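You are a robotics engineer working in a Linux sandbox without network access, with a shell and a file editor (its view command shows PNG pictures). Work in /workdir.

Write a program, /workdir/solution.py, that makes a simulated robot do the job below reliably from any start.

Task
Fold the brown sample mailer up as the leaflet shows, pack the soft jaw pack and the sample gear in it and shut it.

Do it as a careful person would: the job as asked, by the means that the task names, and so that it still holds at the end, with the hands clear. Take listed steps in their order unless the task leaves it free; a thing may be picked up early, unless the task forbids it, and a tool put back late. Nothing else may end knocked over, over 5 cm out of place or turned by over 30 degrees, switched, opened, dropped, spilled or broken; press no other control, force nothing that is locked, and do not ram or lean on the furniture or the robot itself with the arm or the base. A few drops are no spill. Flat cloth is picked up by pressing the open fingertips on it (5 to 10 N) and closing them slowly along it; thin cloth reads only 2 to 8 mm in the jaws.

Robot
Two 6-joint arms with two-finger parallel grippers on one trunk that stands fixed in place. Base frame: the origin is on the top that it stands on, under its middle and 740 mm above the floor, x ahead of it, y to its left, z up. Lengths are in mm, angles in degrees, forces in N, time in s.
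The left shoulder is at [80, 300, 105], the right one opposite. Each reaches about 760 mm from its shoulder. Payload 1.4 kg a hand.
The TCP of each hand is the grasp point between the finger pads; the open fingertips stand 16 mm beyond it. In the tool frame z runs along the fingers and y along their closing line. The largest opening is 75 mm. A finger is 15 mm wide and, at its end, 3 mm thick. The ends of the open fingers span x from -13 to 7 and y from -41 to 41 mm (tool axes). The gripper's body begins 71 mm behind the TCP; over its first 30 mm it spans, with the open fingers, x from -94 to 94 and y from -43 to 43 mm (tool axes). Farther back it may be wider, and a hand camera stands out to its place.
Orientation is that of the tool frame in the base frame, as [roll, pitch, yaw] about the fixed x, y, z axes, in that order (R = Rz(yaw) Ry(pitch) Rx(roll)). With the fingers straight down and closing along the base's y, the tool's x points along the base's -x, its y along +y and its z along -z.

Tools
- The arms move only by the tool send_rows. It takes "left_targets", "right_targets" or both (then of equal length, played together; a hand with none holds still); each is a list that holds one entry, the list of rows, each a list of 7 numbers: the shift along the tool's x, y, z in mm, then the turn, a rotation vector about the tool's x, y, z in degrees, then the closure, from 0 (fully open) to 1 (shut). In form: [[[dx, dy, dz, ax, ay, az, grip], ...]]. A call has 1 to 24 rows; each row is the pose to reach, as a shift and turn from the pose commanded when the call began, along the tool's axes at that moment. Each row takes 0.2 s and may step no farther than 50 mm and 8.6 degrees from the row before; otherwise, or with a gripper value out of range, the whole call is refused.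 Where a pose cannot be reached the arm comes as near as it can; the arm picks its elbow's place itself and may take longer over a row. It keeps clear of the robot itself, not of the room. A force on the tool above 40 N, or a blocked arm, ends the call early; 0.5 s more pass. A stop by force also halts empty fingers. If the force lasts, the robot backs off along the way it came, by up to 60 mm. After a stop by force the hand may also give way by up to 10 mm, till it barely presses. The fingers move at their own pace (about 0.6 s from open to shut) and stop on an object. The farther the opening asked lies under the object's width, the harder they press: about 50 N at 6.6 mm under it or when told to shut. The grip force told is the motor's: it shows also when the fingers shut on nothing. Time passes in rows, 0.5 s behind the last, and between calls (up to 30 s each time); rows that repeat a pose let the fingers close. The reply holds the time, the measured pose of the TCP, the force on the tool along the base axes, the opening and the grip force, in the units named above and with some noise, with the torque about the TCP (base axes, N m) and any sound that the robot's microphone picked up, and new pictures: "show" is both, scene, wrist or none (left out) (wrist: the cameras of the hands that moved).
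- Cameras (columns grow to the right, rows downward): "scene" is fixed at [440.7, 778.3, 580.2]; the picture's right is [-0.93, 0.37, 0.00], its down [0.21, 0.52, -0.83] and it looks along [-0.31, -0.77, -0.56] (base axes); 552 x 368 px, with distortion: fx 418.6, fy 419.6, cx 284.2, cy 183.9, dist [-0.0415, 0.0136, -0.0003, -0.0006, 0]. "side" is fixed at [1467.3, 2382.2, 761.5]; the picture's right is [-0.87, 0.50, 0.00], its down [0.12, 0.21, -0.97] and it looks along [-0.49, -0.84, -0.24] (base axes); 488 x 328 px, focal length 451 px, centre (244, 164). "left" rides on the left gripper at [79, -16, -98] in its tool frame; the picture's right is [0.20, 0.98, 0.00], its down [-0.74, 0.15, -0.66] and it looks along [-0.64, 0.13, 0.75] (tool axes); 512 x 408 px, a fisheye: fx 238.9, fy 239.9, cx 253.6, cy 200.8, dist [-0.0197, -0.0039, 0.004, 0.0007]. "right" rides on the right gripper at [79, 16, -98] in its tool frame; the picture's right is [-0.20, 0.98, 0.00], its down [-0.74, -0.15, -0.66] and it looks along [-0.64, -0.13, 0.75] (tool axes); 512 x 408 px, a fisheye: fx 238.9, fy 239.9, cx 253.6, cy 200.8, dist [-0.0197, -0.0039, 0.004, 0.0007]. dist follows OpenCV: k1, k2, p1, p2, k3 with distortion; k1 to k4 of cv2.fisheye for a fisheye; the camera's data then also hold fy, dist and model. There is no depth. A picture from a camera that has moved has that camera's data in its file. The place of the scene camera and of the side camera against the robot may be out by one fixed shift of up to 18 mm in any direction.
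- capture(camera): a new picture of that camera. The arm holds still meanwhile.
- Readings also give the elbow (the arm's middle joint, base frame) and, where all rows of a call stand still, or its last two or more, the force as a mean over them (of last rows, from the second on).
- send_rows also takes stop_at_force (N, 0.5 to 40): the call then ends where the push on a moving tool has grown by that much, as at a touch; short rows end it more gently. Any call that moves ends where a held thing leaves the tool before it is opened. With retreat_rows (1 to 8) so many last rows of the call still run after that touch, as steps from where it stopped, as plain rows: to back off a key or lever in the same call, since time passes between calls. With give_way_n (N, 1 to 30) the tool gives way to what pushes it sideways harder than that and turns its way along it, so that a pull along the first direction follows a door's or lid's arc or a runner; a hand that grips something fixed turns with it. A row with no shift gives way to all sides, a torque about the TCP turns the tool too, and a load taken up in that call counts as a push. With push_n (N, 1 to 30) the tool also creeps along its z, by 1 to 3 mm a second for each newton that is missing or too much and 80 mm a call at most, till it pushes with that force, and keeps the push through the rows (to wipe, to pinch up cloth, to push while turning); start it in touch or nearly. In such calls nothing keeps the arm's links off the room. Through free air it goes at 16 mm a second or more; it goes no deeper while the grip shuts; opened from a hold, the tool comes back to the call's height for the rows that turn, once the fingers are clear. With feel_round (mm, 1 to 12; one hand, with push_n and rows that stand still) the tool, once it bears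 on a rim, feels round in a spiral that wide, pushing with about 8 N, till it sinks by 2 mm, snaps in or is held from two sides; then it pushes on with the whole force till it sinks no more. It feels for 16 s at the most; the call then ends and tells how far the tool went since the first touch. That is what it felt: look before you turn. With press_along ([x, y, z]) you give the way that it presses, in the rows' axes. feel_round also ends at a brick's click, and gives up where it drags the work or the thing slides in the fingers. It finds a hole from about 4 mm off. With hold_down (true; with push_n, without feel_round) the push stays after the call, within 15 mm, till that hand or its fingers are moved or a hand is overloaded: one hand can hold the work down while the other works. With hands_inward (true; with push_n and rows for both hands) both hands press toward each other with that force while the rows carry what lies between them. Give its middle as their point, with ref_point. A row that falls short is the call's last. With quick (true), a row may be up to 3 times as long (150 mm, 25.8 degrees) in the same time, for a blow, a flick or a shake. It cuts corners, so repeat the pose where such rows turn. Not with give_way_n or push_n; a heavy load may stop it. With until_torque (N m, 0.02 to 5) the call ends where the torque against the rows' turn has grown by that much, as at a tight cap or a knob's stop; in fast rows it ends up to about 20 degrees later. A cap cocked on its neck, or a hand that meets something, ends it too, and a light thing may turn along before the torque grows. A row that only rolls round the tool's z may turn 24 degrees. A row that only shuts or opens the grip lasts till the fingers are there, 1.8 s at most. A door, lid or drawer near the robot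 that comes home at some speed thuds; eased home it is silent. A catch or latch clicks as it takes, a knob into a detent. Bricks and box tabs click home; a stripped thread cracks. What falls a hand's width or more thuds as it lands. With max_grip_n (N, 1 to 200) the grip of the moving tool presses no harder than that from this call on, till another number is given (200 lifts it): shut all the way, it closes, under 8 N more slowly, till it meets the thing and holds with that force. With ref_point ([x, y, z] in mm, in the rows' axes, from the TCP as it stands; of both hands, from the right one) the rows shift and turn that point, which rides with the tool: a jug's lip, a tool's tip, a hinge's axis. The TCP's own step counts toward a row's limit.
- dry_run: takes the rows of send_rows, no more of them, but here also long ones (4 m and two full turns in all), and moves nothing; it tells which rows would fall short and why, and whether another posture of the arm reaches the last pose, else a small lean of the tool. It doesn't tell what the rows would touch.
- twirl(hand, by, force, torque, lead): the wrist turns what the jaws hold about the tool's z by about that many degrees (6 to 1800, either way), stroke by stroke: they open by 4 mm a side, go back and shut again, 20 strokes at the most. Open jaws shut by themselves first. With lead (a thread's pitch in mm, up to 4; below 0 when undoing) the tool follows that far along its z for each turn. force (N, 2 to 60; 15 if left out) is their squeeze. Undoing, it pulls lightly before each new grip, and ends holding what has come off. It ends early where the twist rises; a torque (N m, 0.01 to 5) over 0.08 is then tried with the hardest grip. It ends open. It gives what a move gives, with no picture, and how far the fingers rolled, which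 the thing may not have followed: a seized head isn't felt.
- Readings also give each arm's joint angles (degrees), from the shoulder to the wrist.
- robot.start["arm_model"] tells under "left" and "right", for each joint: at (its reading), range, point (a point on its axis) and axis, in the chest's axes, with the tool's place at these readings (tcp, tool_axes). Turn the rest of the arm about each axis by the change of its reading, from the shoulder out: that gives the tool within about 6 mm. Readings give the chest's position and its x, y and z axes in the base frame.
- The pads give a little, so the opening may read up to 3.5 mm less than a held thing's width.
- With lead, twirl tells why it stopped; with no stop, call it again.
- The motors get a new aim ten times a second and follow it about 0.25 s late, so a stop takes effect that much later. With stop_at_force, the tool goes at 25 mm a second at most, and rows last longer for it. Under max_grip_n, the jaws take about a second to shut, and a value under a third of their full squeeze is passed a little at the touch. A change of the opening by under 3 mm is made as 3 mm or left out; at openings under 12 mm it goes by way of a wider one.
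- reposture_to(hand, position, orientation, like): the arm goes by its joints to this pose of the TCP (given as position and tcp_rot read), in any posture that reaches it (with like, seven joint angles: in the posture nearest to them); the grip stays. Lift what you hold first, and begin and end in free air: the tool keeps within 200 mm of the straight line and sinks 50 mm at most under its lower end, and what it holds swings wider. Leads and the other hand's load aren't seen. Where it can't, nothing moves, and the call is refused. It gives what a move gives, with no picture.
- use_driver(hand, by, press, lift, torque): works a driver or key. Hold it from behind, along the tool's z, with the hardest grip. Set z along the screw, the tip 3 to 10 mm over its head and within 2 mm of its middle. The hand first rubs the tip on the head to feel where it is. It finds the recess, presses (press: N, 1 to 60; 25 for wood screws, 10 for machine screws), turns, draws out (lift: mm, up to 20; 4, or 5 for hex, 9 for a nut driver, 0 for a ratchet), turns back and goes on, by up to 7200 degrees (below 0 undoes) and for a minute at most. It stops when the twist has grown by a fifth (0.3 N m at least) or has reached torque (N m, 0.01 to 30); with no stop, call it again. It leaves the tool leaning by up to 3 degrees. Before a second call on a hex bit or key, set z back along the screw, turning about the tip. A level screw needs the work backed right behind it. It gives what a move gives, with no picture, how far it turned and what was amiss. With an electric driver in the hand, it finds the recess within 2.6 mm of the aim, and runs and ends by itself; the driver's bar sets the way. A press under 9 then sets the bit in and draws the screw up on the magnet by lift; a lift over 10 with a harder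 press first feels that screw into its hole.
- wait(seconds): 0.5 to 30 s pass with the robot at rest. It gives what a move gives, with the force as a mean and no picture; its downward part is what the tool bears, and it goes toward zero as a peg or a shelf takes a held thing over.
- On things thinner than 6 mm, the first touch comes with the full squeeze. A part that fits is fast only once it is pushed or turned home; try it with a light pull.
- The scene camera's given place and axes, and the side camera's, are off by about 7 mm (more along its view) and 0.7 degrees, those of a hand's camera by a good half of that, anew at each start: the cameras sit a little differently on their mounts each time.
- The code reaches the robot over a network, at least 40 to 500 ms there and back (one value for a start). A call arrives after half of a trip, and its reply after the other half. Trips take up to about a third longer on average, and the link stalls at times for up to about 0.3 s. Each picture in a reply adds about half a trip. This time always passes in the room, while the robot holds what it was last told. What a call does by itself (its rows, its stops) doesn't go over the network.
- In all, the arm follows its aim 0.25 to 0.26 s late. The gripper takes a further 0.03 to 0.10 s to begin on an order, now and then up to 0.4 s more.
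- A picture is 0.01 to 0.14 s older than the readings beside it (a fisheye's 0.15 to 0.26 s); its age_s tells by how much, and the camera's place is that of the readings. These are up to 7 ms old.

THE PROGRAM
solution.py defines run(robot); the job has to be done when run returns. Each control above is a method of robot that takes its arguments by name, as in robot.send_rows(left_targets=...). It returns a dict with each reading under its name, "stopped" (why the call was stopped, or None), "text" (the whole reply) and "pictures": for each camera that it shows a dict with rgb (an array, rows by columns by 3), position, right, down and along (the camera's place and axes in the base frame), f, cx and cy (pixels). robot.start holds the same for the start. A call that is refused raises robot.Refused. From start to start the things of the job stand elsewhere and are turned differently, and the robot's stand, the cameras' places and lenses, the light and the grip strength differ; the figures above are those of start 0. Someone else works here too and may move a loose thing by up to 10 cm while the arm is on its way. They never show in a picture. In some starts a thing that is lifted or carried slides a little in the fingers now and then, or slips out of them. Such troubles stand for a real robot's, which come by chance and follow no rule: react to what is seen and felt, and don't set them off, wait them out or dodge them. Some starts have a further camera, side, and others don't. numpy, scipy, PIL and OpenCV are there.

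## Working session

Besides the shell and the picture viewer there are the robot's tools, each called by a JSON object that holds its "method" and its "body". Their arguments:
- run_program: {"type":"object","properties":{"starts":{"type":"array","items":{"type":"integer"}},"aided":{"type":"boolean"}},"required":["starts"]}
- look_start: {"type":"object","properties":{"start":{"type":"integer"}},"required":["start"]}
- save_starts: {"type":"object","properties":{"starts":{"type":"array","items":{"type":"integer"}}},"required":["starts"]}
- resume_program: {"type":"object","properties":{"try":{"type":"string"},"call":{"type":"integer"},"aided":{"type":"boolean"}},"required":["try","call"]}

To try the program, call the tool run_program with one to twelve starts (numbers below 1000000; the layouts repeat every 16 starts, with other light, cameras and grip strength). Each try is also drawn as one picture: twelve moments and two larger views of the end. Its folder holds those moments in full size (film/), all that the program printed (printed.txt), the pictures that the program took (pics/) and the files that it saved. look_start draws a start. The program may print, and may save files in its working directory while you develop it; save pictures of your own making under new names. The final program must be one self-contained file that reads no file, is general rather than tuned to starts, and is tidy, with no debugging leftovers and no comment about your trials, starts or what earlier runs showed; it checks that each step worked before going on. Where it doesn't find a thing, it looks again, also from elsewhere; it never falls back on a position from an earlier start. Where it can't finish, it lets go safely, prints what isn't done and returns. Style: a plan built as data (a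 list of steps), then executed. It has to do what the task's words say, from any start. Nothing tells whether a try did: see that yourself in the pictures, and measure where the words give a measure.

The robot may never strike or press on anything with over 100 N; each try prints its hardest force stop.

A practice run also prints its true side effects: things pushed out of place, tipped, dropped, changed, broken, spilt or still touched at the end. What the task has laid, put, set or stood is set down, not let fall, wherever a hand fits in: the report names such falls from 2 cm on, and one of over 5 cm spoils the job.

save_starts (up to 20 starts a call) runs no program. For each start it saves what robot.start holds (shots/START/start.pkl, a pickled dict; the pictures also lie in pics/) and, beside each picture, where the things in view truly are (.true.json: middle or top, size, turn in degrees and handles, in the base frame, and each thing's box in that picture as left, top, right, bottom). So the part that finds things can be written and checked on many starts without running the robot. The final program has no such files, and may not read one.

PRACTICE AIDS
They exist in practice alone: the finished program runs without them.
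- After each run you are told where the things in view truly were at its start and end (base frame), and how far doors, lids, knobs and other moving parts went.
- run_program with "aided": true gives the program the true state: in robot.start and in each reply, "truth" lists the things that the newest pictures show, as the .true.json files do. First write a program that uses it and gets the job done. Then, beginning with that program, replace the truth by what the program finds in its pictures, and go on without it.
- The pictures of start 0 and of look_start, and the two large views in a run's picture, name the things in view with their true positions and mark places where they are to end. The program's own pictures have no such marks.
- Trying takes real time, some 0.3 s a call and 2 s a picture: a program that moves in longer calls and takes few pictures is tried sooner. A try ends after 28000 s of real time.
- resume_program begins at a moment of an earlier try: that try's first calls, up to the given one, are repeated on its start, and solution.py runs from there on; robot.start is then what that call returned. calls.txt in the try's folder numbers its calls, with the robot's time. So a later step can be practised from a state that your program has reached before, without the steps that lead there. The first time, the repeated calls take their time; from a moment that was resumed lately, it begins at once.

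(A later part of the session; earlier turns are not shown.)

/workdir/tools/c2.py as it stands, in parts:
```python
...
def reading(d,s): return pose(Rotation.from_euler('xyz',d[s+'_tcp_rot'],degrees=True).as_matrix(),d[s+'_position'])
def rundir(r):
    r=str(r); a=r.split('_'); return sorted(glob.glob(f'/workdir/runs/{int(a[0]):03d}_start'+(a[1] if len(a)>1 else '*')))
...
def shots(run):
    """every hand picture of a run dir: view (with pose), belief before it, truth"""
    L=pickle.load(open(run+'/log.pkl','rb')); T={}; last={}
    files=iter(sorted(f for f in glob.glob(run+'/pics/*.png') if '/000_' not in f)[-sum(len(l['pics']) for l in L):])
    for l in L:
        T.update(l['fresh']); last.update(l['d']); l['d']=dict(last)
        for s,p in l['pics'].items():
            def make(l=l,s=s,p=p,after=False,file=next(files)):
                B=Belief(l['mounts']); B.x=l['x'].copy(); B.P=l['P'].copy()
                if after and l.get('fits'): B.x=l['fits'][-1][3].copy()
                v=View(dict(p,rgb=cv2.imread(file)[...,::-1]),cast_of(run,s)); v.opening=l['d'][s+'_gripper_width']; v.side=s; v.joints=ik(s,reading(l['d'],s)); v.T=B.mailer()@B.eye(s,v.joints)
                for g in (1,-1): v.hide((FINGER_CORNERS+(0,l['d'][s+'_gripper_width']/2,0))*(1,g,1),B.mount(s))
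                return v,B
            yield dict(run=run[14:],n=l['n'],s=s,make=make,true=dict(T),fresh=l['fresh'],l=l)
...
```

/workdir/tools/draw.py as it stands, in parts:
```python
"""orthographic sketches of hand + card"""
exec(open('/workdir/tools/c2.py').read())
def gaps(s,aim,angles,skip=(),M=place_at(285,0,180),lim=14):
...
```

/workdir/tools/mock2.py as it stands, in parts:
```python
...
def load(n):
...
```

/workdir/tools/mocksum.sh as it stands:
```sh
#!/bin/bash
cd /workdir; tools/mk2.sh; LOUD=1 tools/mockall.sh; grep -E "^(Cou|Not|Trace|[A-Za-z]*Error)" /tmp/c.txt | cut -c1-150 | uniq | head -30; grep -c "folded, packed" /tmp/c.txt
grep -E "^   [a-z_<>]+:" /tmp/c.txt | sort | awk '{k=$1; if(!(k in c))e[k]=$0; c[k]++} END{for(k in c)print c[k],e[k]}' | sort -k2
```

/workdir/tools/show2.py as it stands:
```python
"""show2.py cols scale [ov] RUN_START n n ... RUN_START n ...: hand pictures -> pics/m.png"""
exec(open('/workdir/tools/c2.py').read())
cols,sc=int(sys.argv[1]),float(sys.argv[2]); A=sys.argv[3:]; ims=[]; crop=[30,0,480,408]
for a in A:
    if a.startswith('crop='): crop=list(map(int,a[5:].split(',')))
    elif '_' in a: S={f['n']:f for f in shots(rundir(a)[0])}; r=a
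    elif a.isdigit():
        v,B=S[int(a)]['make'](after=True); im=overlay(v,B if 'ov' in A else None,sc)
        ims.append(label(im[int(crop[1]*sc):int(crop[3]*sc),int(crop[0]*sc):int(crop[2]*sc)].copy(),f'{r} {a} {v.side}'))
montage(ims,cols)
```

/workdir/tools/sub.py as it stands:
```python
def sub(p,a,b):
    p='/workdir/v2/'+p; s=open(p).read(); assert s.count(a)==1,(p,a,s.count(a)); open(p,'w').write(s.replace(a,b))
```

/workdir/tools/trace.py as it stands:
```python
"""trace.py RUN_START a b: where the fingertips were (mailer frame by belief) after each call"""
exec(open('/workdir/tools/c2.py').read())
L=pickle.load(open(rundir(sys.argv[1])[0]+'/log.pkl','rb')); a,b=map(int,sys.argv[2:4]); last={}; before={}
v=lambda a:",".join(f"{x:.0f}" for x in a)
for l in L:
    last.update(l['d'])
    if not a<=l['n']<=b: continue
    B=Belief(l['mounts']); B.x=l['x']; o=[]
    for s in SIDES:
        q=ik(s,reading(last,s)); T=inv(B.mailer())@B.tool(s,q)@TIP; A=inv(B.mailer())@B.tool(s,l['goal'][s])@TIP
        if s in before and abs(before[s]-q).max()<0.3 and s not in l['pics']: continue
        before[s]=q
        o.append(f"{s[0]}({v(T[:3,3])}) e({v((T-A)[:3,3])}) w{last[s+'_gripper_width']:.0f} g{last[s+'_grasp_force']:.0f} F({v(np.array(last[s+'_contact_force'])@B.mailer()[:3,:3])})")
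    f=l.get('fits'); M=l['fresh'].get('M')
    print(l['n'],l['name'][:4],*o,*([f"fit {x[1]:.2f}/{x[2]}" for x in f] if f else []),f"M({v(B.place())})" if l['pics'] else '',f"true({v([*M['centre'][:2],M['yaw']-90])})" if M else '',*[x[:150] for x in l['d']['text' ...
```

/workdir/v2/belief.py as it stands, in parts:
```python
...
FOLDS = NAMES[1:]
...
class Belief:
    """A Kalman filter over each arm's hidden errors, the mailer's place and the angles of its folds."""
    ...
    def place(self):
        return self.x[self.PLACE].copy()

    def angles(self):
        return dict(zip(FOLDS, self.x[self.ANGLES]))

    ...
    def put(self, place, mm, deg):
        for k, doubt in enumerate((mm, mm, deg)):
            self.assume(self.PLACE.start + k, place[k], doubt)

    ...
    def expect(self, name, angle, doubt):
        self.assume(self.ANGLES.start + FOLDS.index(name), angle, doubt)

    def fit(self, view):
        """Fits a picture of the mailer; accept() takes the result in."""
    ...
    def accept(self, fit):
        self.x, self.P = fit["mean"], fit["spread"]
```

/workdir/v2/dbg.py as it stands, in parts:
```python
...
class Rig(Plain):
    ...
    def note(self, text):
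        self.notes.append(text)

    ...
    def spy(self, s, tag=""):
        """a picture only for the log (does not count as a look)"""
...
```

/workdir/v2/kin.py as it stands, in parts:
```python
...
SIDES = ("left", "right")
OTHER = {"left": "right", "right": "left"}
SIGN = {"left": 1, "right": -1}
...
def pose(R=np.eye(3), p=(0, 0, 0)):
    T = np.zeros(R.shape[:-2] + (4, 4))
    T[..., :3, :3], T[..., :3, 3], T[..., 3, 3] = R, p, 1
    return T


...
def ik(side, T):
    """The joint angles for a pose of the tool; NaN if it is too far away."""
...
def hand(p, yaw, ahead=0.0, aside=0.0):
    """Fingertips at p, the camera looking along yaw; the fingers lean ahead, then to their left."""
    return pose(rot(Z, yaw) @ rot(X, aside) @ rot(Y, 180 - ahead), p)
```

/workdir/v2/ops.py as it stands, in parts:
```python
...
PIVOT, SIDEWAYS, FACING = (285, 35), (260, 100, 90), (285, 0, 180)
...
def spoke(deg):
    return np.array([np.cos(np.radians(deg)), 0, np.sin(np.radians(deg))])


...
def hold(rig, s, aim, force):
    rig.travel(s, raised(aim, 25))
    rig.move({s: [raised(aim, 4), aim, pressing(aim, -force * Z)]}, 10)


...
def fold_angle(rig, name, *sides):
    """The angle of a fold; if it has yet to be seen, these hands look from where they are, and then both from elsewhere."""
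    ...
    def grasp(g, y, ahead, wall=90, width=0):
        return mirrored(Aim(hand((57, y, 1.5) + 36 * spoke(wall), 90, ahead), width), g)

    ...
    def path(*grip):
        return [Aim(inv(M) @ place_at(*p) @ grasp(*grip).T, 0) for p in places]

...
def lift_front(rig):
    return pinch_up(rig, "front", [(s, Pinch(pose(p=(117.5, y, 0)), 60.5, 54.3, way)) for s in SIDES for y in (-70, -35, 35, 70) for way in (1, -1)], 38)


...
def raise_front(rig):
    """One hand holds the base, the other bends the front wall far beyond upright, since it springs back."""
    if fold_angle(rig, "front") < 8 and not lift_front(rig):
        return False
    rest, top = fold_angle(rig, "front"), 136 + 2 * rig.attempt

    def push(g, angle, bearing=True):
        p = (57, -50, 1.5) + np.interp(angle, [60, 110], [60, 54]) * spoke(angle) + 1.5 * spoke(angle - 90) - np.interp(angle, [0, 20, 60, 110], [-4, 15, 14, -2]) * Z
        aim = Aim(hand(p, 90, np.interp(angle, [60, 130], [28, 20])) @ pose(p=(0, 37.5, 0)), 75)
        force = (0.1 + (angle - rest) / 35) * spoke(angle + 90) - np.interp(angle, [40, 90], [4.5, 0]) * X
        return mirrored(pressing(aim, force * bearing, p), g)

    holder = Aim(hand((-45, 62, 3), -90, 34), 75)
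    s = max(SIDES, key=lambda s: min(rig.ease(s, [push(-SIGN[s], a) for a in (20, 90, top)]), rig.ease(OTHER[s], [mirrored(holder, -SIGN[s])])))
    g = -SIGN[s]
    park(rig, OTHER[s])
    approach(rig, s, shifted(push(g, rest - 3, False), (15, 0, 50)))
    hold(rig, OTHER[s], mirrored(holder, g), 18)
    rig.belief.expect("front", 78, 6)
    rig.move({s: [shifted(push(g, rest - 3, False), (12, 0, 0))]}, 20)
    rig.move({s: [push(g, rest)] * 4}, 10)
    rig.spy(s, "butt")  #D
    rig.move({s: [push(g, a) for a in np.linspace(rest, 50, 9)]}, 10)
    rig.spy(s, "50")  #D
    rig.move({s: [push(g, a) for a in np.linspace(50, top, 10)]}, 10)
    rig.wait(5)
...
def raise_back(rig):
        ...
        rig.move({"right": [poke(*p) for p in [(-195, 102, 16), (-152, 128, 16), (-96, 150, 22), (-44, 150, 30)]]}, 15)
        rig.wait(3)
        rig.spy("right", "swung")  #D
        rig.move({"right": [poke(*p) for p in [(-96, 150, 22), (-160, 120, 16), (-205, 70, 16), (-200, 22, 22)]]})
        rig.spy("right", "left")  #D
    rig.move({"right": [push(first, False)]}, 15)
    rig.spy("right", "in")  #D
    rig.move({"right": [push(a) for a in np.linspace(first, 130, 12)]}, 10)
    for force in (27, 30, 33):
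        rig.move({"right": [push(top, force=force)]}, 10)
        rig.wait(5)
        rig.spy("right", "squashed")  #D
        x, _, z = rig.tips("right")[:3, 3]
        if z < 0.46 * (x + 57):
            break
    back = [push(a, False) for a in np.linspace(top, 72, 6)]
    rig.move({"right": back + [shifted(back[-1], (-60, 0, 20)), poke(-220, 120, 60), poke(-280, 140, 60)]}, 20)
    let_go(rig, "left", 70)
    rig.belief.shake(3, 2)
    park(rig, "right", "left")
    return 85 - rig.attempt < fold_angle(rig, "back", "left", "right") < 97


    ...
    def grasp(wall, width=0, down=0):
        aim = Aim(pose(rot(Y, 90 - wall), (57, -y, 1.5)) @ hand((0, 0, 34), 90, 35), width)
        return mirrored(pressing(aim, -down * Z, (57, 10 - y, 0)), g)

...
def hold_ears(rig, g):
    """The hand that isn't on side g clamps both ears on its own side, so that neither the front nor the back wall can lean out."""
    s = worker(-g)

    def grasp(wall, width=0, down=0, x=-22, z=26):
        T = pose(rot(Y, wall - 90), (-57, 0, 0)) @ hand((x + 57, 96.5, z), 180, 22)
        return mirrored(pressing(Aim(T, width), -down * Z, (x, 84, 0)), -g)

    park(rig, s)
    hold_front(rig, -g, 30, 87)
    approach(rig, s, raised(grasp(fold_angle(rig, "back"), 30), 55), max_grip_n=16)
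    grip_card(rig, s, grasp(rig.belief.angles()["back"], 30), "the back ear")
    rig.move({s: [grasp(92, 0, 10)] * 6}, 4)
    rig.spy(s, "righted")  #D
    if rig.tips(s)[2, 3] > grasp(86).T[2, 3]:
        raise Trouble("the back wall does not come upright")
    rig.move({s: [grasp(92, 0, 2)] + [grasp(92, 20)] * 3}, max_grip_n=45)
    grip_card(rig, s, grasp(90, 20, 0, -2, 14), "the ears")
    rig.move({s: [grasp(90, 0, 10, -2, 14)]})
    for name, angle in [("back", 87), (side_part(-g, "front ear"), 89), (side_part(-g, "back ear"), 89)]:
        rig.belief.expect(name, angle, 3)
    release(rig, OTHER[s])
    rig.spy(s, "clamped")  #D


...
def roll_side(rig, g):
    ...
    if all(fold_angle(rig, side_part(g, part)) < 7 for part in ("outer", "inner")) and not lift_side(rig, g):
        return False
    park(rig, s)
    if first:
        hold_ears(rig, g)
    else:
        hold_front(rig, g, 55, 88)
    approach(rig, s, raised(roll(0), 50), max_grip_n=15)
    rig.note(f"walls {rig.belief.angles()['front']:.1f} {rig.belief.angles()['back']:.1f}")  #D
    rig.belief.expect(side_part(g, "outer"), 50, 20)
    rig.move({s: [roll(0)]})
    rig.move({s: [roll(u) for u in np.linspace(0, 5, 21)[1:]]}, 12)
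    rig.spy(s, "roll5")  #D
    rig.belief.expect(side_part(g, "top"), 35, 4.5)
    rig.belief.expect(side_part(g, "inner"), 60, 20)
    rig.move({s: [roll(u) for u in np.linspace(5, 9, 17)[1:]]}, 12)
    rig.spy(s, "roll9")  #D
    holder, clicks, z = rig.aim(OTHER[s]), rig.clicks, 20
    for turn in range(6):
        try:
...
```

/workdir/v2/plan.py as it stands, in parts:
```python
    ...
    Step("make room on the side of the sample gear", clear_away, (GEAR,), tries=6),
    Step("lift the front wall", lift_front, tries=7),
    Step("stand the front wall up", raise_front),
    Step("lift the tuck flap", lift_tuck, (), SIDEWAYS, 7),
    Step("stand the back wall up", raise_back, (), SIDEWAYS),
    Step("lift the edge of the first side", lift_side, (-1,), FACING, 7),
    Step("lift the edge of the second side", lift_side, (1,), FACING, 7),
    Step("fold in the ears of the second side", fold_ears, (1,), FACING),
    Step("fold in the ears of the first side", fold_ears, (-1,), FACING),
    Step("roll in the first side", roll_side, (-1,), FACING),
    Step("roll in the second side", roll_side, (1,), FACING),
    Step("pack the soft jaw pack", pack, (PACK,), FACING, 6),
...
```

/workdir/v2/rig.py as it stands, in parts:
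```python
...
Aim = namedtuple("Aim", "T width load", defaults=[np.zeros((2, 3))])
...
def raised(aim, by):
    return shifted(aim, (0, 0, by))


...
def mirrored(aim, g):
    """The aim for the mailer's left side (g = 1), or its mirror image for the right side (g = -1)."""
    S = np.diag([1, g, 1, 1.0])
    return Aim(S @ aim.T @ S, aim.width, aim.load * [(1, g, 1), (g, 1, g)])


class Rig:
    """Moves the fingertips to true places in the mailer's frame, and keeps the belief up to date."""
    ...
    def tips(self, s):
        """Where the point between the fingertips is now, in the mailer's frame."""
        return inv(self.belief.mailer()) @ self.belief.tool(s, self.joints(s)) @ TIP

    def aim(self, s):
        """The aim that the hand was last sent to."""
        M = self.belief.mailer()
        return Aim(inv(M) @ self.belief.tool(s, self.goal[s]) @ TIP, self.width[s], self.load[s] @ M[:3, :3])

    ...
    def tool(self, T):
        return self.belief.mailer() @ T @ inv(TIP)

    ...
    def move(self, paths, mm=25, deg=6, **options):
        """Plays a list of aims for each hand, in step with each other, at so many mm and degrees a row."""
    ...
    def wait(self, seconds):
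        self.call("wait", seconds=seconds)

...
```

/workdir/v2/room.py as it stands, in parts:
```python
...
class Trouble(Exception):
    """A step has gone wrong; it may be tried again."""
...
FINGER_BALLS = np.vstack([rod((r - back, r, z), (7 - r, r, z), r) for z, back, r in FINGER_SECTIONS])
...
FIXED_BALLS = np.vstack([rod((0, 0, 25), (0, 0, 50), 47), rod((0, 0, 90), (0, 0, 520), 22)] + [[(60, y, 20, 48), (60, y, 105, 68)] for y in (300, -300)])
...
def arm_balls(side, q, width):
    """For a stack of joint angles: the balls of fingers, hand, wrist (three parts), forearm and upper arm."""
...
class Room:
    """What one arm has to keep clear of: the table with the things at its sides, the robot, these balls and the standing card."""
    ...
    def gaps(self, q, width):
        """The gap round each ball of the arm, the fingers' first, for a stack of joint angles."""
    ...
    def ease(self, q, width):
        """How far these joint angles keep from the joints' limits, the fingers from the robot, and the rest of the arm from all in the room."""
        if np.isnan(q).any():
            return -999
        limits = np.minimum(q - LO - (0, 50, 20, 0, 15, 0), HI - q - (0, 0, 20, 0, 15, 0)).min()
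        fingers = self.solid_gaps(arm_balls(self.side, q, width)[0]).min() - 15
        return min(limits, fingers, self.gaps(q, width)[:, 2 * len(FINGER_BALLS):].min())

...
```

```bash
cd /workdir; cat > /tmp/a.py <<'E'
exec(open('/workdir/tools/c2.py').read())
for run in sorted(glob.glob('/workdir/runs/07[4-9]*')):
    if not os.path.exists(run+'/log.pkl'): continue
    o=[]
    for S in shots(run):
        l=S['l']
        if not l.get('fits') or 'back' not in S['fresh'] or S['fresh']['back']['now']<80 or not l['tag'].startswith(('roll in the first','stand the back')): continue
        v,B=S['make'](); after=Belief(l['mounts']); after.x=l['fits'][-1][3]
        r=[after.angles()['back']]
        for prior in (84,92):
            b=copy.deepcopy(B); b.expect('back',prior,3); b.accept(b.fit(v)); r.append(b.angles()['back'])
        i=B.ANGLES.start+FOLDS.index('back')
        o.append(f"{S['n']}{S['s'][0]} true {S['fresh']['back']['now']:.1f} est {np.array(r)} sd {b.P[i,i]**.5:.1f};")
    print(run[14:],*o,sep='\n   ')
E
python3 /tmp/a.py
```

```text
074_start3
   284l true 81.0 est [88.9 81.7 83.5] sd 0.6;
   302l true 85.5 est [86.1 85.7 92. ] sd 0.6;
   331l true 87.9 est [88.4 88.2 88.5] sd 0.5;
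075_start10
075_start7
   111l true 82.4 est [88.1 84.6 91.8] sd 2.4;
   211l true 83.0 est [84.7 84.6 89.6] sd 0.6;
   244l true 82.8 est [84.6 84.2 85. ] sd 0.8;
   252l true 82.8 est [84.9 85.2 85.5] sd 0.5;
   269l true 88.3 est [89.3 89.2 89.5] sd 0.5;
   285l true 88.4 est [89.5 89.3 89.6] sd 0.6;
076_start10
   117l true 87.7 est [88.2 84.2 92.1] sd 2.3;
   231l true 88.6 est [88.3 88.2 88.5] sd 0.5;
   247l true 88.8 est [88.9 88.7 89. ] sd 0.5;
076_start12
077_start0
   121l true 88.7 est [89.9 84.4 92.8] sd 2.5;
   222l true 89.8 est [89.7 89.6 89.8] sd 0.5;
   238l true 89.9 est [90.  89.7 90.3] sd 0.6;
077_start1
   286l true 90.7 est [90.2 90.1 90.4] sd 0.5;
   302l true 90.7 est [90.6 90.4 90.7] sd 0.5;
077_start12
   129l true 91.1 est [90.1 84.1 92.6] sd 2.7;
   270l true 92.1 est [90.9 90.9 91.1] sd 0.5;
   322l true 90.8 est [90.9 88.2 89.8] sd 0.8;
   327l true 90.8 est [90.6 90.5 90.7] sd 0.5;
   344l true 91.2 est [91.  90.9 91.2] sd 0.5;
   388l true 90.8 est [90.8 87.4 88.8] sd 0.8;
077_start5
   134l true 88.6 est [88.8 84.4 92.5] sd 2.4;
   234l true 89.6 est [88.9 88.8 89.1] sd 0.5;
   254l true 88.4 est [88.8 88.5 88.9] sd 0.6;
```

```bash
cd /workdir; python3 tools/trace.py 77_12 158 209 | cut -c1-200; python3 - <<'E'
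exec(open('/workdir/tools/c2.py').read())
for r in ('77_12','77_0','77_5'):
    L=pickle.load(open(rundir(r)[0]+'/log.pkl','rb'))
    print(r,[(l['n'],l['name'][:4],l['d'].get('time')) for l in L if l['tag'].startswith('stand the back')][12:24])
E
```

```text
158 send l(-18,-305,119) e(2,-1,-1) w74 g0 F(-1,0,0) r(-12,296,120) e(3,1,-0) w75 g0 F(-0,1,1)  
159 send r(37,196,42) e(1,0,-2) w75 g0 F(0,-0,-0)  
160 capt r(37,196,42) e(1,0,-2) w75 g0 F(0,-0,-0) fit 0.80/201 M(282,-4,180) true(289,-10,-180)
161 send r(36,201,10) e(0,-0,-0) w59 g0 F(-0,-1,1)  
162 send r(36,202,2) e(0,0,1) w59 g0 F(-0,-0,5)  
163 send r(37,194,1) e(1,5,-0) w59 g1 F(0,2,3)  
164 send r(35,186,2) e(-1,1,0) w59 g0 F(1,1,6)  
165 send r(34,186,0) e(-2,-0,-2) w53 g3 F(1,-1,15)  
166 send r(35,179,15) e(-1,-4,-4) w52 g0 F(1,5,15)  
167 wait  
168 send r(34,184,60) e(-1,-1,1) w75 g0 F(-2,-2,-0)  
169 capt r(34,184,60) e(-1,-1,1) w75 g0 F(-2,-2,-0) fit 0.87/167 M(282,-6,180) true(293,7,-183)
170 send r(36,197,43) e(0,1,-1) w75 g0 F(-0,-0,0)  
171 capt r(36,197,43) e(0,1,-1) w75 g0 F(-0,-0,0) fit 0.80/204 M(285,8,178) true(293,7,-183)
172 send r(36,202,10) e(0,1,0) w61 g0 F(-1,-2,1)  
173 send r(36,202,3) e(0,0,1) w61 g0 F(0,-0,5)  
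174 send r(37,195,2) e(1,5,-0) w61 g0 F(-0,3,3)  
175 send r(37,192,1) e(1,6,-0) w61 g1 F(0,3,3)  
176 send r(37,196,0) e(0,3,-2) w55 g10 F(-1,2,16)  
177 send r(38,188,15) e(1,-1,-3) w52 g0 F(1,5,13)  
178 wait  
179 send r(39,194,60) e(2,2,1) w74 g0 F(-0,-1,1)  
180 capt r(39,194,60) e(2,2,1) w74 g0 F(-0,-1,1) fit 0.89/166 M(287,9,178) true(295,11,-183)
181 send r(36,196,44) e(0,0,0) w74 g0 F(1,-1,-0)  
182 capt r(36,196,44) e(0,0,0) w74 g0 F(1,-1,-0) fit 0.84/211 M(289,13,177) true(295,11,-183)
183 send r(36,201,11) e(0,-0,0) w59 g0 F(-1,-1,0)  
184 send r(36,202,2) e(0,1,1) w59 g0 F(-1,-0,5)  
185 send r(37,195,1) e(1,6,-0) w59 g2 F(1,5,3)  
186 send r(37,191,1) e(1,5,-0) w59 g1 F(0,3,3)  
187 send r(38,194,0) e(0,4,-2) w54 g8 F(0,1,15)  
188 send r(38,186,15) e(1,-1,-3) w51 g0 F(-0,5,14)  
189 wait  
190 send r(40,191,59) e(3,2,0) w75 g0 F(-1,-1,-0)  
191 capt r(40,191,59) e(3,2,0) w75 g0 F(-1,-1,-0) fit 0.87/161 M(290,13,177) true(297,18,-184)
192 send r(71,34,80) e(1,-1,0) w41 g0 F(1,1,-2)  
193 capt r(71,34,80) e(1,-1,0) w41 g0 F(1,1,-2) fit 0.71/345 M(291,20,177) true(297,18,-184)
194 send r(72,35,33) e(1,-0,-2) w41 g0 F(-0,0,0)  
195 send r(69,35,33) e(-1,0,-2) w3 g28 F(-1,1,0)  
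196 send r(60,60,38) e(-1,0,0) w3 g29 F(0,-2,1)  
197 send r(71,34,82) e(1,-1,2) w39 g0 F(-1,1,-1)  
198 capt r(71,34,82) e(1,-1,2) w39 g0 F(-1,1,-1) fit 0.70/347 M(285,0,180) true(288,-3,-181)
199 send r(37,198,44) e(1,2,1) w75 g0 F(0,0,0)  
200 capt r(37,198,44) e(1,2,1) w75 g0 F(0,0,0) fit 0.88/214 M(284,1,180) true(288,-3,-181)
201 send r(36,201,10) e(0,0,-1) w60 g0 F(-0,-1,-0)  
202 send r(37,201,2) e(1,-0,1) w60 g0 F(1,-0,4)  
203 send r(37,194,1) e(1,4,-0) w60 g2 F(-0,2,2)  
204 send r(37,190,1) e(1,5,-0) w60 g1 F(0,2,3)  
205 send r(37,194,0) e(0,3,-2) w56 g7 F(0,1,16)  
206 send r(38,185,18) e(1,-1,-1) w56 g13 F(1,6,16)  
207 wait  
208 send r(36,188,60) e(-0,-1,1) w75 g0 F(-1,0,-1)  
209 capt r(36,188,60) e(-0,-1,1) w75 g0 F(-1,0,-1) fit 0.90/154 M(285,0,180) true(289,4,-181)
77_12 [(116, 'capt', None), (117, 'send', 245.2), (118, 'send', 247.1), (119, 'wait', 252.8), (120, 'capt', None), (121, 'send', 254.0), (122, 'wait', 259.7), (123, 'capt', None), (124, 'send', 265.5), (125, 'send', 267.0), (126, 'send', 269.3), (127, 'send', 272.4)]
77_0 [(108, 'capt', None), (109, 'send', 210.4), (110, 'send', 212.2), (111, 'wait', 217.7), (112, 'capt', None), (113, 'send', 218.6), (114, 'wait', 224.1), (115, 'capt', None), (116, 'send', 229.6), (117, 'send', 231.0), (118, 'send', 233.1), (119, 'send', 236.1)]
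77_5 [(124, 'capt', None), (125, 'send', 250.2), (126, 'send', 252.1), (127, 'wait', 257.7), (128, 'capt', None), (129, 'send', 263.4), (130, 'send', 264.6), (131, 'send', 266.9), (132, 'send', 269.9), (133, 'send', 274.6), (134, 'capt', None)]
```

```bash
cd /workdir; head -12 runs/077_start1/printed.txt | cut -c1-260;  python3 tools/trace.py 77_1 88 104 | cut -c1-290; python3 tools/trace.py 77_12 70 82 | cut -c1-200; python3 tools/trace.py 77_5 238 248 | cut -c1-290
```

```text
0@26 
1@53 pack 0.97 [-3. -4.] pack 0.93 [1. 0.] aside [280. 390.   0.]
2@74 gear 0.94 [-3.  3.] gear 0.94 [1. 1.] aside [ 280. -350.  -12.]
3@86 front=17 left [117.5 -70. ] -1 at-0.6 at-4.7 w56.4 z0.7 w56.2 g9.1
Could not stand the front wall up yet: a pose was out of reach.
  102 front=45[78?] 
   94 butt l(73,49,7) e(-4,-1,2) w75.0 front=20 
   96 50 l(56,51,30) e(-3,1,-2) w75.0 front=45 100!right hand out of reach, approached as far as the arm can: row 3 (row 
4@125 front=74 
   118 butt l(31,48,47) e(-6,-2,-1) w75.0 front=77 
   120 50 l(45,47,34) e(-15,-3,2) w75.0 front=62
5@146 tuck=12 carry left [-1, -35, 8] 31/31 right [-283.    0.] 1 at-2.5 at-5.7 w51.4 z0.2 w51.4 g8.6
88 capt l(94,51,56) e(1,1,1) w75 g0 F(0,-0,-0) r(293,-298,120) e(-0,-0,-0) w74 g0 F(-0,0,0) fit 0.83/286 M(239,113,-36) true(237,116,-36)
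89 send r(-45,-60,29) e(-0,2,1) w74 g0 F(1,-1,0)  
90 send  
91 send r(-45,-66,2) e(-0,-4,-1) w74 g0 F(0,-2,17)  
92 send l(90,50,5) e(0,-0,-0) w75 g0 F(0,-0,1)  
93 send l(73,49,7) e(-4,-1,2) w75 g0 F(4,1,2)  
94 capt l(73,49,7) e(-4,-1,2) w75 g0 F(4,1,2) M(239,114,-36) true(236,116,-36)
95 send l(56,51,30) e(-3,1,-2) w75 g0 F(4,1,-1) r(-46,-65,2) e(-1,-3,-1) w74 g0 F(1,-1,16)  
96 capt l(56,51,30) e(-3,1,-2) w75 g0 F(4,1,-1) M(239,114,-36) true(235,119,-35)
97 send l(-14,52,43) e(4,2,1) w75 g0 F(4,2,4)  
98 wait  
99 send l(47,49,96) e(-0,-1,2) w75 g0 F(2,0,-1)  
100 send r(-47,-63,4) e(-2,-1,-69) w74 g0 F(1,0,11)   right hand out of reach, approached as far as the arm can: row 3 (row 3: the arm would meet the robot's body; short by 15.0 mm and 3.0 degrees)
101 repo  
102 repo r(-46,-60,7) e(0,2,2) w74 g0 F(-1,0,-1)  
103 repo  
104 repo  
70 capt l(95,48,55) e(2,-2,0) w75 g0 F(-1,1,-1) r(214,-286,119) e(-2,-1,-1) w75 g0 F(0,-0,0) fit 0.77/275 M(234,52,-27) true(236,53,-27)
71 send r(-46,-64,25) e(-1,-2,-3) w75 g0 F(-0,1,-0)  
72 send r(-45,-65,2) e(0,-3,-1) w75 g0 F(0,-1,19)  
73 send l(89,51,4) e(-1,1,-1) w75 g1 F(-1,0,2)  
74 send l(73,49,7) e(-5,-1,1) w75 g1 F(5,1,2)  
75 capt l(73,49,7) e(-5,-1,1) w75 g1 F(5,1,2) M(232,54,-26) true(237,55,-27)
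76 send l(56,51,30) e(-3,1,-3) w75 g1 F(5,1,-2) r(-45,-65,1) e(-0,-3,-2) w75 g0 F(1,-0,18)  
77 capt l(56,51,30) e(-3,1,-3) w75 g1 F(5,1,-2) M(232,54,-26) true(236,56,-26)
78 send l(-14,54,42) e(5,4,0) w75 g1 F(3,-0,2) r(-46,-64,1) e(-1,-2,-2) w75 g0 F(1,-1,19)  
79 wait  
80 send l(47,51,95) e(-0,1,2) w75 g0 F(-0,-1,0)  
81 send r(-45,-62,75) e(0,0,2) w75 g0 F(-0,-1,-1)  
82 capt r(-45,-62,75) e(0,0,2) w75 g0 F(-0,-1,-1) fit 0.84/404 M(232,54,-26) true(234,58,-25)
238 send l(-34,-86,23) e(0,9,2) w24 g4 F(1,0,1) r(-0,97,14) e(2,1,-0) w2 g57 F(1,1,10)  
239 capt l(-34,-86,23) e(0,9,2) w24 g4 F(1,0,1) M(285,1,180) true(280,-3,-181)
240 send l(-35,-92,24) e(-1,3,4) w9 g49 F(1,-0,-1) r(-2,96,15) e(-0,0,1) w2 g56 F(0,-0,-0)   stopped in row 5 (right hand): the force on the tool passed its limit at 40 N (the readings are from after the stop); the commanded pose is now the me
241 repo  
242 repo  
243 send r(-2,97,14) e(-0,1,-0) w2 g57 F(1,2,11)  
244 send  
245 capt l(-35,-92,24) e(-1,3,4) w9 g48 F(0,-1,3) M(285,1,180) true(281,-3,-181)
246 send  
247 send l(-32,-97,8) e(2,-2,-3) w9 g6 F(3,1,23)   heard: click, click
248 capt l(-32,-97,8) e(2,-2,-3) w9 g6 F(3,1,23) M(285,1,180) true(281,-2,-181)
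```

```bash
cd /workdir; cat > /tmp/a.py <<'E'
exec(open('/workdir/tools/c2.py').read())
names=['fing','hand','w1','w2','w3','fore','upper']
L=pickle.load(open(rundir('77_1')[0]+'/log.pkl','rb')); last={}
for l in L:
    last.update(l['d'])
    if l['n'] in (89,91,100,102,105,106,113,114,115,116,123,124):
        s='right'; q=ik(s,reading(last,s)); w=last[s+'_gripper_width']
        parts=[p[0] for p in arm_balls(s,np.array([q]),w)]; o=[]
        for nm,p in list(zip(names,parts))[:6]:
            D=norm(p[:,None,:3]-FIXED_BALLS[None,:,:3],axis=2)-p[:,None,3]-FIXED_BALLS[None,:,3]
            i,j=np.unravel_index(D.argmin(),D.shape)
            if D.min()<50: o.append(f"{nm}{i}{p[i,:3].round()}->{FIXED_BALLS[j].round()} {D.min():.0f}")
        print(l['n'],q.round(),*o)
E
python3 /tmp/a.py; python3 tools/show2.py 3 1 77_1 88 94 96 
```

```text
89 [ 78.  11. 114.  23. 101.  22.] hand22[69. -9. 91.]->[ 0.  0. 50. 47.] 17
91 [ 79.  13. 117.  18. 102.  23.] hand22[ 66. -12.  66.]->[ 0.  0. 50. 47.] 5
100 [ 79.  13. 118.  17. 101.  22.] hand22[ 67. -11.  66.]->[ 0.  0. 50. 47.] 6
102 [ 78.  13. 118.  17. 101.  22.] hand22[ 69. -10.  67.]->[ 0.  0. 50. 47.] 8
105 [ 80.   4. 118.  26. 102.  23.] hand22[ 53. -36. 108.]->[ 0.  0. 50. 47.] 22 w31[ 95. -25. 289.]->[  0.   0. 274.  22.] 42
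106 [ 80.   4. 118.  26. 102.  23.] hand22[ 53. -36. 108.]->[ 0.  0. 50. 47.] 22 w31[ 95. -25. 289.]->[  0.   0. 274.  22.] 41
113 [ 66.  -1. 116.  23.  95.  12.]
114 [ 78.  11. 114.  23. 100.  21.] hand22[ 70. -11.  90.]->[ 0.  0. 50. 47.] 18
115 [ 78.  14. 117.  18. 100.  21.] hand22[ 68. -13.  66.]->[ 0.  0. 50. 47.] 7
116 [ 79.  14. 117.  18. 101.  21.] hand22[ 68. -13.  66.]->[ 0.  0. 50. 47.] 7
123 [ 79.  14. 117.  18. 101.  21.] hand22[ 68. -13.  66.]->[ 0.  0. 50. 47.] 7
124 [ 78.   8. 106.  34. 101.  21.] hand22[ 70. -11. 138.]->[  0.   0. 151.  22.] 33
```

```bash
cd /workdir; python3 -c "
import cv2
im=cv2.imread('runs/076_start12/film/'+sorted(__import__('os').listdir('runs/076_start12/film'))[0]); print(im.shape)
a=cv2.imread('shots/12/pics/000_scene.png'); b=cv2.imread('shots/0/pics/000_side.png')
import numpy as np
a=cv2.resize(a[0:260,100:330],None,fx=3,fy=3,interpolation=cv2.INTER_CUBIC); b=cv2.resize(b[60:220,160:320],None,fx=4.875,fy=4.875,interpolation=cv2.INTER_CUBIC)
cv2.imwrite('pics/n.png',np.hstack([a,b[:780]]))"
```

```text
(400, 640, 3)
```

View /workdir/pics/n.png

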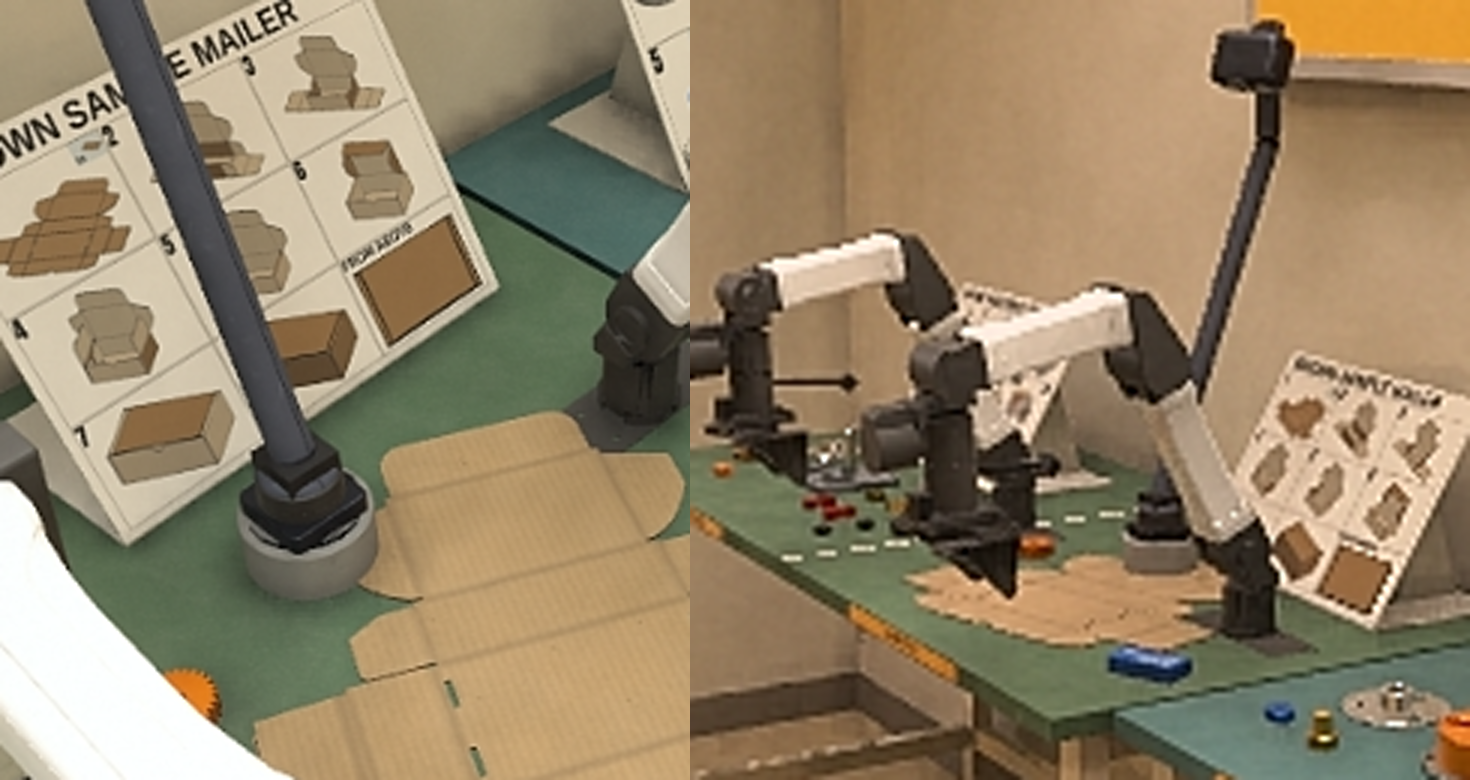

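```bash
cd /workdir; cat > /tmp/g.py <<'E'
import sys,os,time,numpy as np
sys.path.insert(0,'/workdir/tools'); os.chdir('/tmp')
import mock2
G,m=mock2.load(0); globals().update({k:v for k,v in G.items() if k[0]!='_'})
rig=Rig(m)
import json
def push(g, angle):
    p = (57, -50, 1.5) + np.interp(angle, [60, 110], [60, 54]) * spoke(angle) + 1.5 * spoke(angle - 90) - np.interp(angle, [0, 20, 60, 110], [-4, 15, 14, -2]) * Z
    return mirrored(Aim(hand(p, 90, np.interp(angle, [60, 130], [28, 20])) @ pose(p=(0, 37.5, 0)), 75),g)
for n in range(16):
    T={t['name']:t for c in ('scene','left','right') for t in json.load(open(f'/workdir/shots/{n}/pics/000_{c}.true.json'))['things']}
    t=T['brown sample mailer']; rig.belief.put((*t['centre'][:2],t['yaw']-90),1,1); o=[]
    for s in SIDES:
        g=-SIGN[s]; P=[push(g,a) for a in (20,60,90,110,138)]; o.append(f"| {s[0]} push {rig.ease(s,P):.0f}")
        for x,y,yaw,lean in ((-45,62,-90,34),(-45,62,-105,34),(-45,62,-115,34),(-45,62,-75,34)):
            H=mirrored(Aim(hand((x,y,3),yaw,lean),75),g); qo=ik(OTHER[s],rig.tool(H.T))
            balls=[p[0] for p in arm_balls(OTHER[s],[qo],75)]
            gap=Room(s,balls).gaps(np.array([ik(s,rig.tool(a.T)) for a in P]),75)[:,2*len(FINGER_BALLS):].min()
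            o.append(f"{rig.ease(OTHER[s],[H,raised(H,25)]):.0f}/{gap:.0f}")
    print(n,rig.belief.place().round(),*o)
E
python3 /tmp/g.py
```

```text
0 [209.  88.  16.] | l push 8 26/8 32/8 37/8 22/8 | r push 39 -30/24 -7/12 -0/6 -31/25
1 [240. 112. -36.] | l push 18 11/28 35/21 35/18 -11/25 | r push 39 3/28 -11/21 -20/18 18/25
2 [237.  88.  29.] | l push 13 38/20 35/20 25/18 31/20 | r push 30 -10/28 -5/21 0/18 -9/25
3 [214.  -4.  -5.] | l push 33 6/16 9/8 12/4 2/25 | r push 30 9/9 14/12 18/16 6/11
4 [217.  94.  18.] | l push 8 29/8 36/8 40/8 25/8 | r push 37 -30/27 -6/15 -0/9 -31/25
5 [210.  63.  21.] | l push 14 24/22 31/21 36/18 19/13 | r push 37 -7/28 -1/21 1/14 -7/25
6 [249.  28. -16.] | l push 35 14/28 16/21 19/18 14/25 | r push 34 16/28 23/21 23/18 11/25
7 [292.  -7.  -9.] | l push 36 15/28 19/21 23/18 12/25 | r push 39 24/28 31/21 33/18 19/25
8 [221.  63. -34.] | l push 27 24/28 22/21 22/18 -9/25 | r push 28 20/28 5/21 -5/18 14/25
9 [239.  95.  21.] | l push 17 34/21 40/21 35/18 29/18 | r push 34 -17/28 -1/21 2/15 -20/25
10 [252. 108.  31.] | l push 14 40/16 31/16 22/16 39/16 | r push 25 -18/28 -6/21 0/18 -18/25
11 [197.  -1.  25.] | l push 18 15/28 22/21 24/18 10/25 | r push 34 7/28 7/21 8/18 6/25
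12 [242.  49. -27.] | l push 29 19/28 19/21 20/18 21/25 | r push 31 21/28 15/21 4/18 14/25
13 [286.   4.  -6.] | l push 38 16/28 21/21 25/18 13/25 | r push 41 20/28 26/21 31/18 15/25
14 [248.  22. -18.] | l push 34 13/28 15/21 17/18 13/25 | r push 32 18/28 24/21 21/18 12/25
15 [251. 106.  36.] | l push 11 39/17 26/17 15/17 40/17 | r push 21 -12/28 -10/21 -1/18 -8/25
```

```bash
cd /workdir; python3 tools/trace.py 77_12 117 123 | cut -c1-200;python3 tools/trace.py 77_0 110 115 | cut -c1-200; python3 tools/trace.py 77_1 161 166 | cut -c1-200; python3 - <<'E'
exec(open('tools/sub.py').read())
sub('ops.py', '''    for force in (27, 30, 33):
        rig.move({"right": [push(top, force=force)]}, 10)
        rig.wait(5)
        rig.spy("right", "squashed")  #D
        x, _, z = rig.tips("right")[:3, 3]
        if z < 0.46 * (x + 57):
            break
''', '''    rig.move({"right": [push(top, force=27)]}, 10)
    for force in (30, 33):
        rig.move({"right": [push(top, force=force)] * 3}, 10)
        rig.spy("right", "squashed")  #D
        x, _, z = rig.tips("right")[:3, 3]
        if z < 0.46 * (x + 57):
            break
    rig.wait(2.5)
''')
sub('ops.py', '''    rig.move({s: [grasp(92, 0, 10)] * 6}, 4)
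    rig.spy(s, "righted")  #D
    if rig.tips(s)[2, 3] > grasp(86).T[2, 3]:
        raise Trouble("the back wall does not come upright")
    rig.move({s: [grasp(92, 0, 2)] + [grasp(92, 20)] * 3}, max_grip_n=45)
''', '''    if rig.belief.angles()["back"] > 89.5:
        rig.move({s: [grasp(84)] * 6}, 4)
    else:
        rig.move({s: [grasp(92, 0, 10)] * 6 + [grasp(92, 0, 2)]}, 4)
        if rig.tips(s)[2, 3] > grasp(86).T[2, 3]:
            raise Trouble("the back wall does not come upright")
    rig.spy(s, "righted")  #D
    rig.move({s: [Aim(rig.aim(s).T, 20)] * 3}, max_grip_n=45)
''')
sub('ops.py', '''    rig.note(f"walls {rig.belief.angles()['front']:.1f} {rig.belief.angles()['back']:.1f}")  #D
''', '''    rig.note(f"walls {rig.belief.angles()['front']:.1f} {rig.belief.angles()['back']:.1f}")  #D
    if first and rig.belief.angles()["back"] > 90.5:
        raise Trouble("the back wall leans into the way of the side wall")
''')
sub('ops.py', '''    if fold_angle(rig, "front") < 8 and not lift_front(rig):
        return False
    rest, top''', '''    if fold_angle(rig, "front") > 70:
        return True
    if fold_angle(rig, "front") < 8 and not lift_front(rig):
        return False
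    rest, top''')
sub('ops.py', '''    holder = Aim(hand((-45, 62, 3), -90, 34), 75)
    s = max(SIDES, key=lambda s: min(rig.ease(s, [push(-SIGN[s], a) for a in (20, 90, top)]), rig.ease(OTHER[s], [mirrored(holder, -SIGN[s])])))
    g = -SIGN[s]
''', '''    def ease(s, holder):
        return min(rig.ease(s, [push(-SIGN[s], a) for a in (20, 90, top)]), rig.ease(OTHER[s], [holder]), 20)

    ways = [(s, mirrored(Aim(hand((-45, 62, 3), yaw, 34), 75), -SIGN[s])) for yaw in (-90, -105) for s in SIDES]
    s, holder = max(ways, key=lambda way: ease(*way))
    g = -SIGN[s]
''')
sub('ops.py', 'hold(rig, OTHER[s], mirrored(holder, g), 18)', 'hold(rig, OTHER[s], holder, 18)')
sub('plan.py', 'lift_front, tries=7', 'lift_front, tries=12')
sub('plan.py', 'SIDEWAYS, 7)', 'SIDEWAYS, 12)')
sub('plan.py', '(-1,), FACING, 7)', '(-1,), FACING, 12)')
sub('plan.py', '(1,), FACING, 7)', '(1,), FACING, 12)')
sub('plan.py', 'roll_side, (-1,), FACING)', 'roll_side, (-1,), FACING, 6)')
sub('plan.py', 'roll_side, (1,), FACING)', 'roll_side, (1,), FACING, 6)')
E
mv impatient /tmp/; tools/mocksum.sh; mv /tmp/impatient .; echo "077_start12 11" > resume.txt; echo 12 > stop.txt
```

```text
117 send l(19,-53,0) e(1,2,-3) w0 g43 F(-1,-0,16) r(-27,-54,40) e(-2,1,-3) w0 g0 F(-4,-0,4)  
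118 send r(-18,-53,24) e(-8,2,-0) w0 g2 F(-13,2,24)  
119 wait r(-15,-53,20) e(-4,2,-5) w0 g0 F(-10,-0,21)  
120 capt r(-15,-53,20) e(-4,2,-5) w0 g0 F(-10,-0,21) M(258,104,90) true(265,102,89)
121 send r(-14,-54,17) e(-3,1,-8) w0 g0 F(-9,-0,20)  
122 wait  
123 capt r(-13,-54,16) e(-3,1,-9) w0 g0 F(-8,-0,20) M(258,104,90) true(265,102,89)
110 send l(20,-53,-0) e(2,2,-3) w0 g38 F(0,-1,17) r(-19,-54,25) e(-9,1,0) w0 g39 F(-13,1,25)  
111 wait r(-17,-54,22) e(-7,1,-2) w0 g39 F(-10,1,23)  
112 capt r(-17,-54,22) e(-7,1,-2) w0 g39 F(-10,1,23) M(258,109,90) true(266,110,-270)
113 send  
114 wait r(-14,-54,17) e(-4,1,-7) w0 g38 F(-8,-1,18)  
115 capt r(-14,-54,17) e(-4,1,-7) w0 g38 F(-8,-1,18) M(258,109,90) true(266,110,-270)
161 send l(20,-53,1) e(2,2,-2) w0 g44 F(1,-1,17) r(-20,-54,23) e(-10,1,-1) w0 g45 F(-12,1,24)  
162 wait r(-18,-54,21) e(-8,1,-4) w0 g45 F(-10,1,23)  
163 capt r(-18,-54,21) e(-8,1,-4) w0 g45 F(-10,1,23) M(259,105,90) true(259,110,-270)
164 send  
165 wait r(-15,-54,14) e(-4,1,-10) w0 g44 F(-8,-0,20)  
166 capt r(-15,-54,14) e(-4,1,-10) w0 g44 F(-8,-0,20) M(259,105,90) true(259,110,-270)
16
16    bring>carry:1209 {'lq6': 7}
16    bring>carry:1213 {'lq6': 6}
15    carry_out>roll_side:1487 {'rbody': (1, 3)}
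15    carry_out>roll_side:1488 {'rbody': (-1, 3)}
18    go_watch>travel:834 {'lq4': 4}
```

{"method": "resume_program", "body": {"try": "077_start12", "call": 249, "aided": true}}

```text
start 12: the program ran to its end; ended at 670 s after 49 calls; force stops 0; side effects: none; picture: runs/078_start12/film.png
truly, at the start (base frame, mm): brown sample mailer middle [242.0, 49.0, 2.0], turned 63.0 degrees; soft jaw pack middle [238.0, 337.0, 10.0], turned 59.0 degrees; brown sample mailer inside top [239.0, 51.0, 3.0], turned 63.0 degrees; sample gear middle [55.0, -159.0, 9.0], turned -108.0 degrees; brown sample mailer right inner wall middle [330.0, 225.0, 2.0], turned to 0.0 degrees (shut 90.0, open 0.0); brown sample mailer right wall top middle [315.0, 195.0, 2.0], turned to 0.0 degrees (shut 90.0, open 0.0); brown sample mailer right outer wall middle [300.0, 165.0, 2.0], turned to -0.0 degrees (shut 90.0, open 0.0); brown sample mailer right front ear middle [372.0, 118.0, 2.0], turned to -0.0 degrees (shut 90.0, open 0.0); thumb nut middle [265.0, -438.0, 7.0], turned 90.0 degrees; brown sample mailer right back ear middle [219.0, 195.0, 2.0], turned to 0.0 degrees (shut 90.0, open 0.0); thumb nut middle [200.0, -438.0, 7.0], turned 90.0 degrees; brown sample mailer left front ear middle [265.0, -96.0, 2.0], turned to -0.0 degrees (shut 90.0, open 0.0); brown sample mailer right lid wing middle [136.0, 224.0, 2.0], turned to 0.0 degrees (shut 90.0, open 0.0); saddle clamp middle [205.0, -518.0, 8.0], turned 97.0 degrees; brown sample mailer front wall middle [320.0, 10.0, 2.0], turned to 0.0 degrees (shut 90.0, open 0.0); brown sample mailer left inner wall middle [155.0, -126.0, 2.0], turned to 0.0 degrees (shut 90.0, open 0.0)
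truly, at the end (base frame, mm): brown sample mailer middle [289.0, 5.0, 2.0], turned -91.0 degrees; soft jaw pack middle [319.0, 370.0, 10.0], turned -1.0 degrees; brown sample mailer inside top [293.0, 5.0, 3.0], turned -91.0 degrees; sample gear middle [305.0, -386.0, 9.0], turned -108.0 degrees; brown sample mailer left front ear middle [242.0, 101.0, 39.0], turned to 88.5 degrees (shut 90.0, open 0.0); brown sample mailer front wall middle [218.0, 6.0, 28.0], turned to 60.4 degrees (shut 90.0, open 0.0); brown sample mailer left back ear middle [324.0, 98.0, 32.0], turned to 92.8 degrees (shut 90.0, open 0.0); brown sample mailer left outer wall middle [292.0, 134.0, 2.0], turned to 0.2 degrees (shut 90.0, open 0.0); brown sample mailer left wall top middle [292.0, 168.0, 2.0], turned to -1.1 degrees (shut 90.0, open 0.0); brown sample mailer back wall middle [347.0, 4.0, 32.0], turned to 87.7 degrees (shut 90.0, open 0.0); brown sample mailer left lid wing middle [378.0, 113.0, 111.0], turned to -1.0 degrees (shut 90.0, open 0.0); brown sample mailer lid middle [375.0, 4.0, 110.0], turned to -27.2 degrees (shut 90.0, open 0.0); brown sample mailer left inner wall middle [293.0, 201.0, 7.0], turned to 11.4 degrees (shut 90.0, open 0.0); brown sample mailer right front ear middle [239.0, -90.0, 39.0], turned to 87.2 degrees (shut 90.0, open 0.0); brown sample mailer right inner wall middle [286.0, -190.0, 8.0], turned to 13.0 degrees (shut 90.0, open 0.0); thumb nut middle [265.0, -438.0, 7.0], turned 90.0 degrees
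truly, parts that move: brown sample mailer right inner wall turns from 90 (shut) to 0 (open) degrees: 0 at the start, 0 to 31.5 on the way, 13 at the end; brown sample mailer right wall top turns from 90 (shut) to 0 (open) degrees: 0 at the start, -0.8 to 1.3 on the way, -0.7 at the end; brown sample mailer right outer wall turns from 90 (shut) to 0 (open) degrees: -0 at the start, -0.2 to 0.6 on the way, 0.3 at the end; brown sample mailer right front ear turns from 90 (shut) to 0 (open) degrees: -0 at the start, -0 to 150.7 on the way, 87.2 at the end; brown sample mailer right back ear turns from 90 (shut) to 0 (open) degrees: 0 at the start, -70.3 to 151.8 on the way, 88 at the end; brown sample mailer left front ear turns from 90 (shut) to 0 (open) degrees: -0 at the start, -0 to 152.9 on the way, 88.5 at the end; brown sample mailer right lid wing turns from 90 (shut) to 0 (open) degrees: 0 at the start, 0 to 0.1 on the way, 0.1 at the end; brown sample mailer front wall turns from 90 (shut) to 0 (open) degrees: 0 at the start, 0 to 121.7 on the way, 60.4 at the end
Could not roll in the first side yet: the back wall leans into the way of the side wall.
  270 tuck=9 
   262 righted r(-22,95,20) e(-1,-2,-5) w2.6 front=87 back=92 lbe=90 
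   268 clamped r(0,96,12) e(2,-1,-2) w2.3 lfe=90 walls 89.2 91.1
Could not roll in the first side yet: the left hand has no hold of the front wall.
  280 front=70[89] 278l:0.58/411
Could not roll in the first side yet: the left hand has no hold of the front wall.
  289 front=62[89] back=88 286l:0.48/415
Could not roll in the first side yet: the left hand has no hold of the front wall.
  297 295l:0.52/414
Not done: roll in the first side; roll in the second side; pack the soft jaw pack; pack the sample gear; fold in the first wing; fold in the second wing; bend the tuck flap; shut the lid.
real 913s cpu 8s
```

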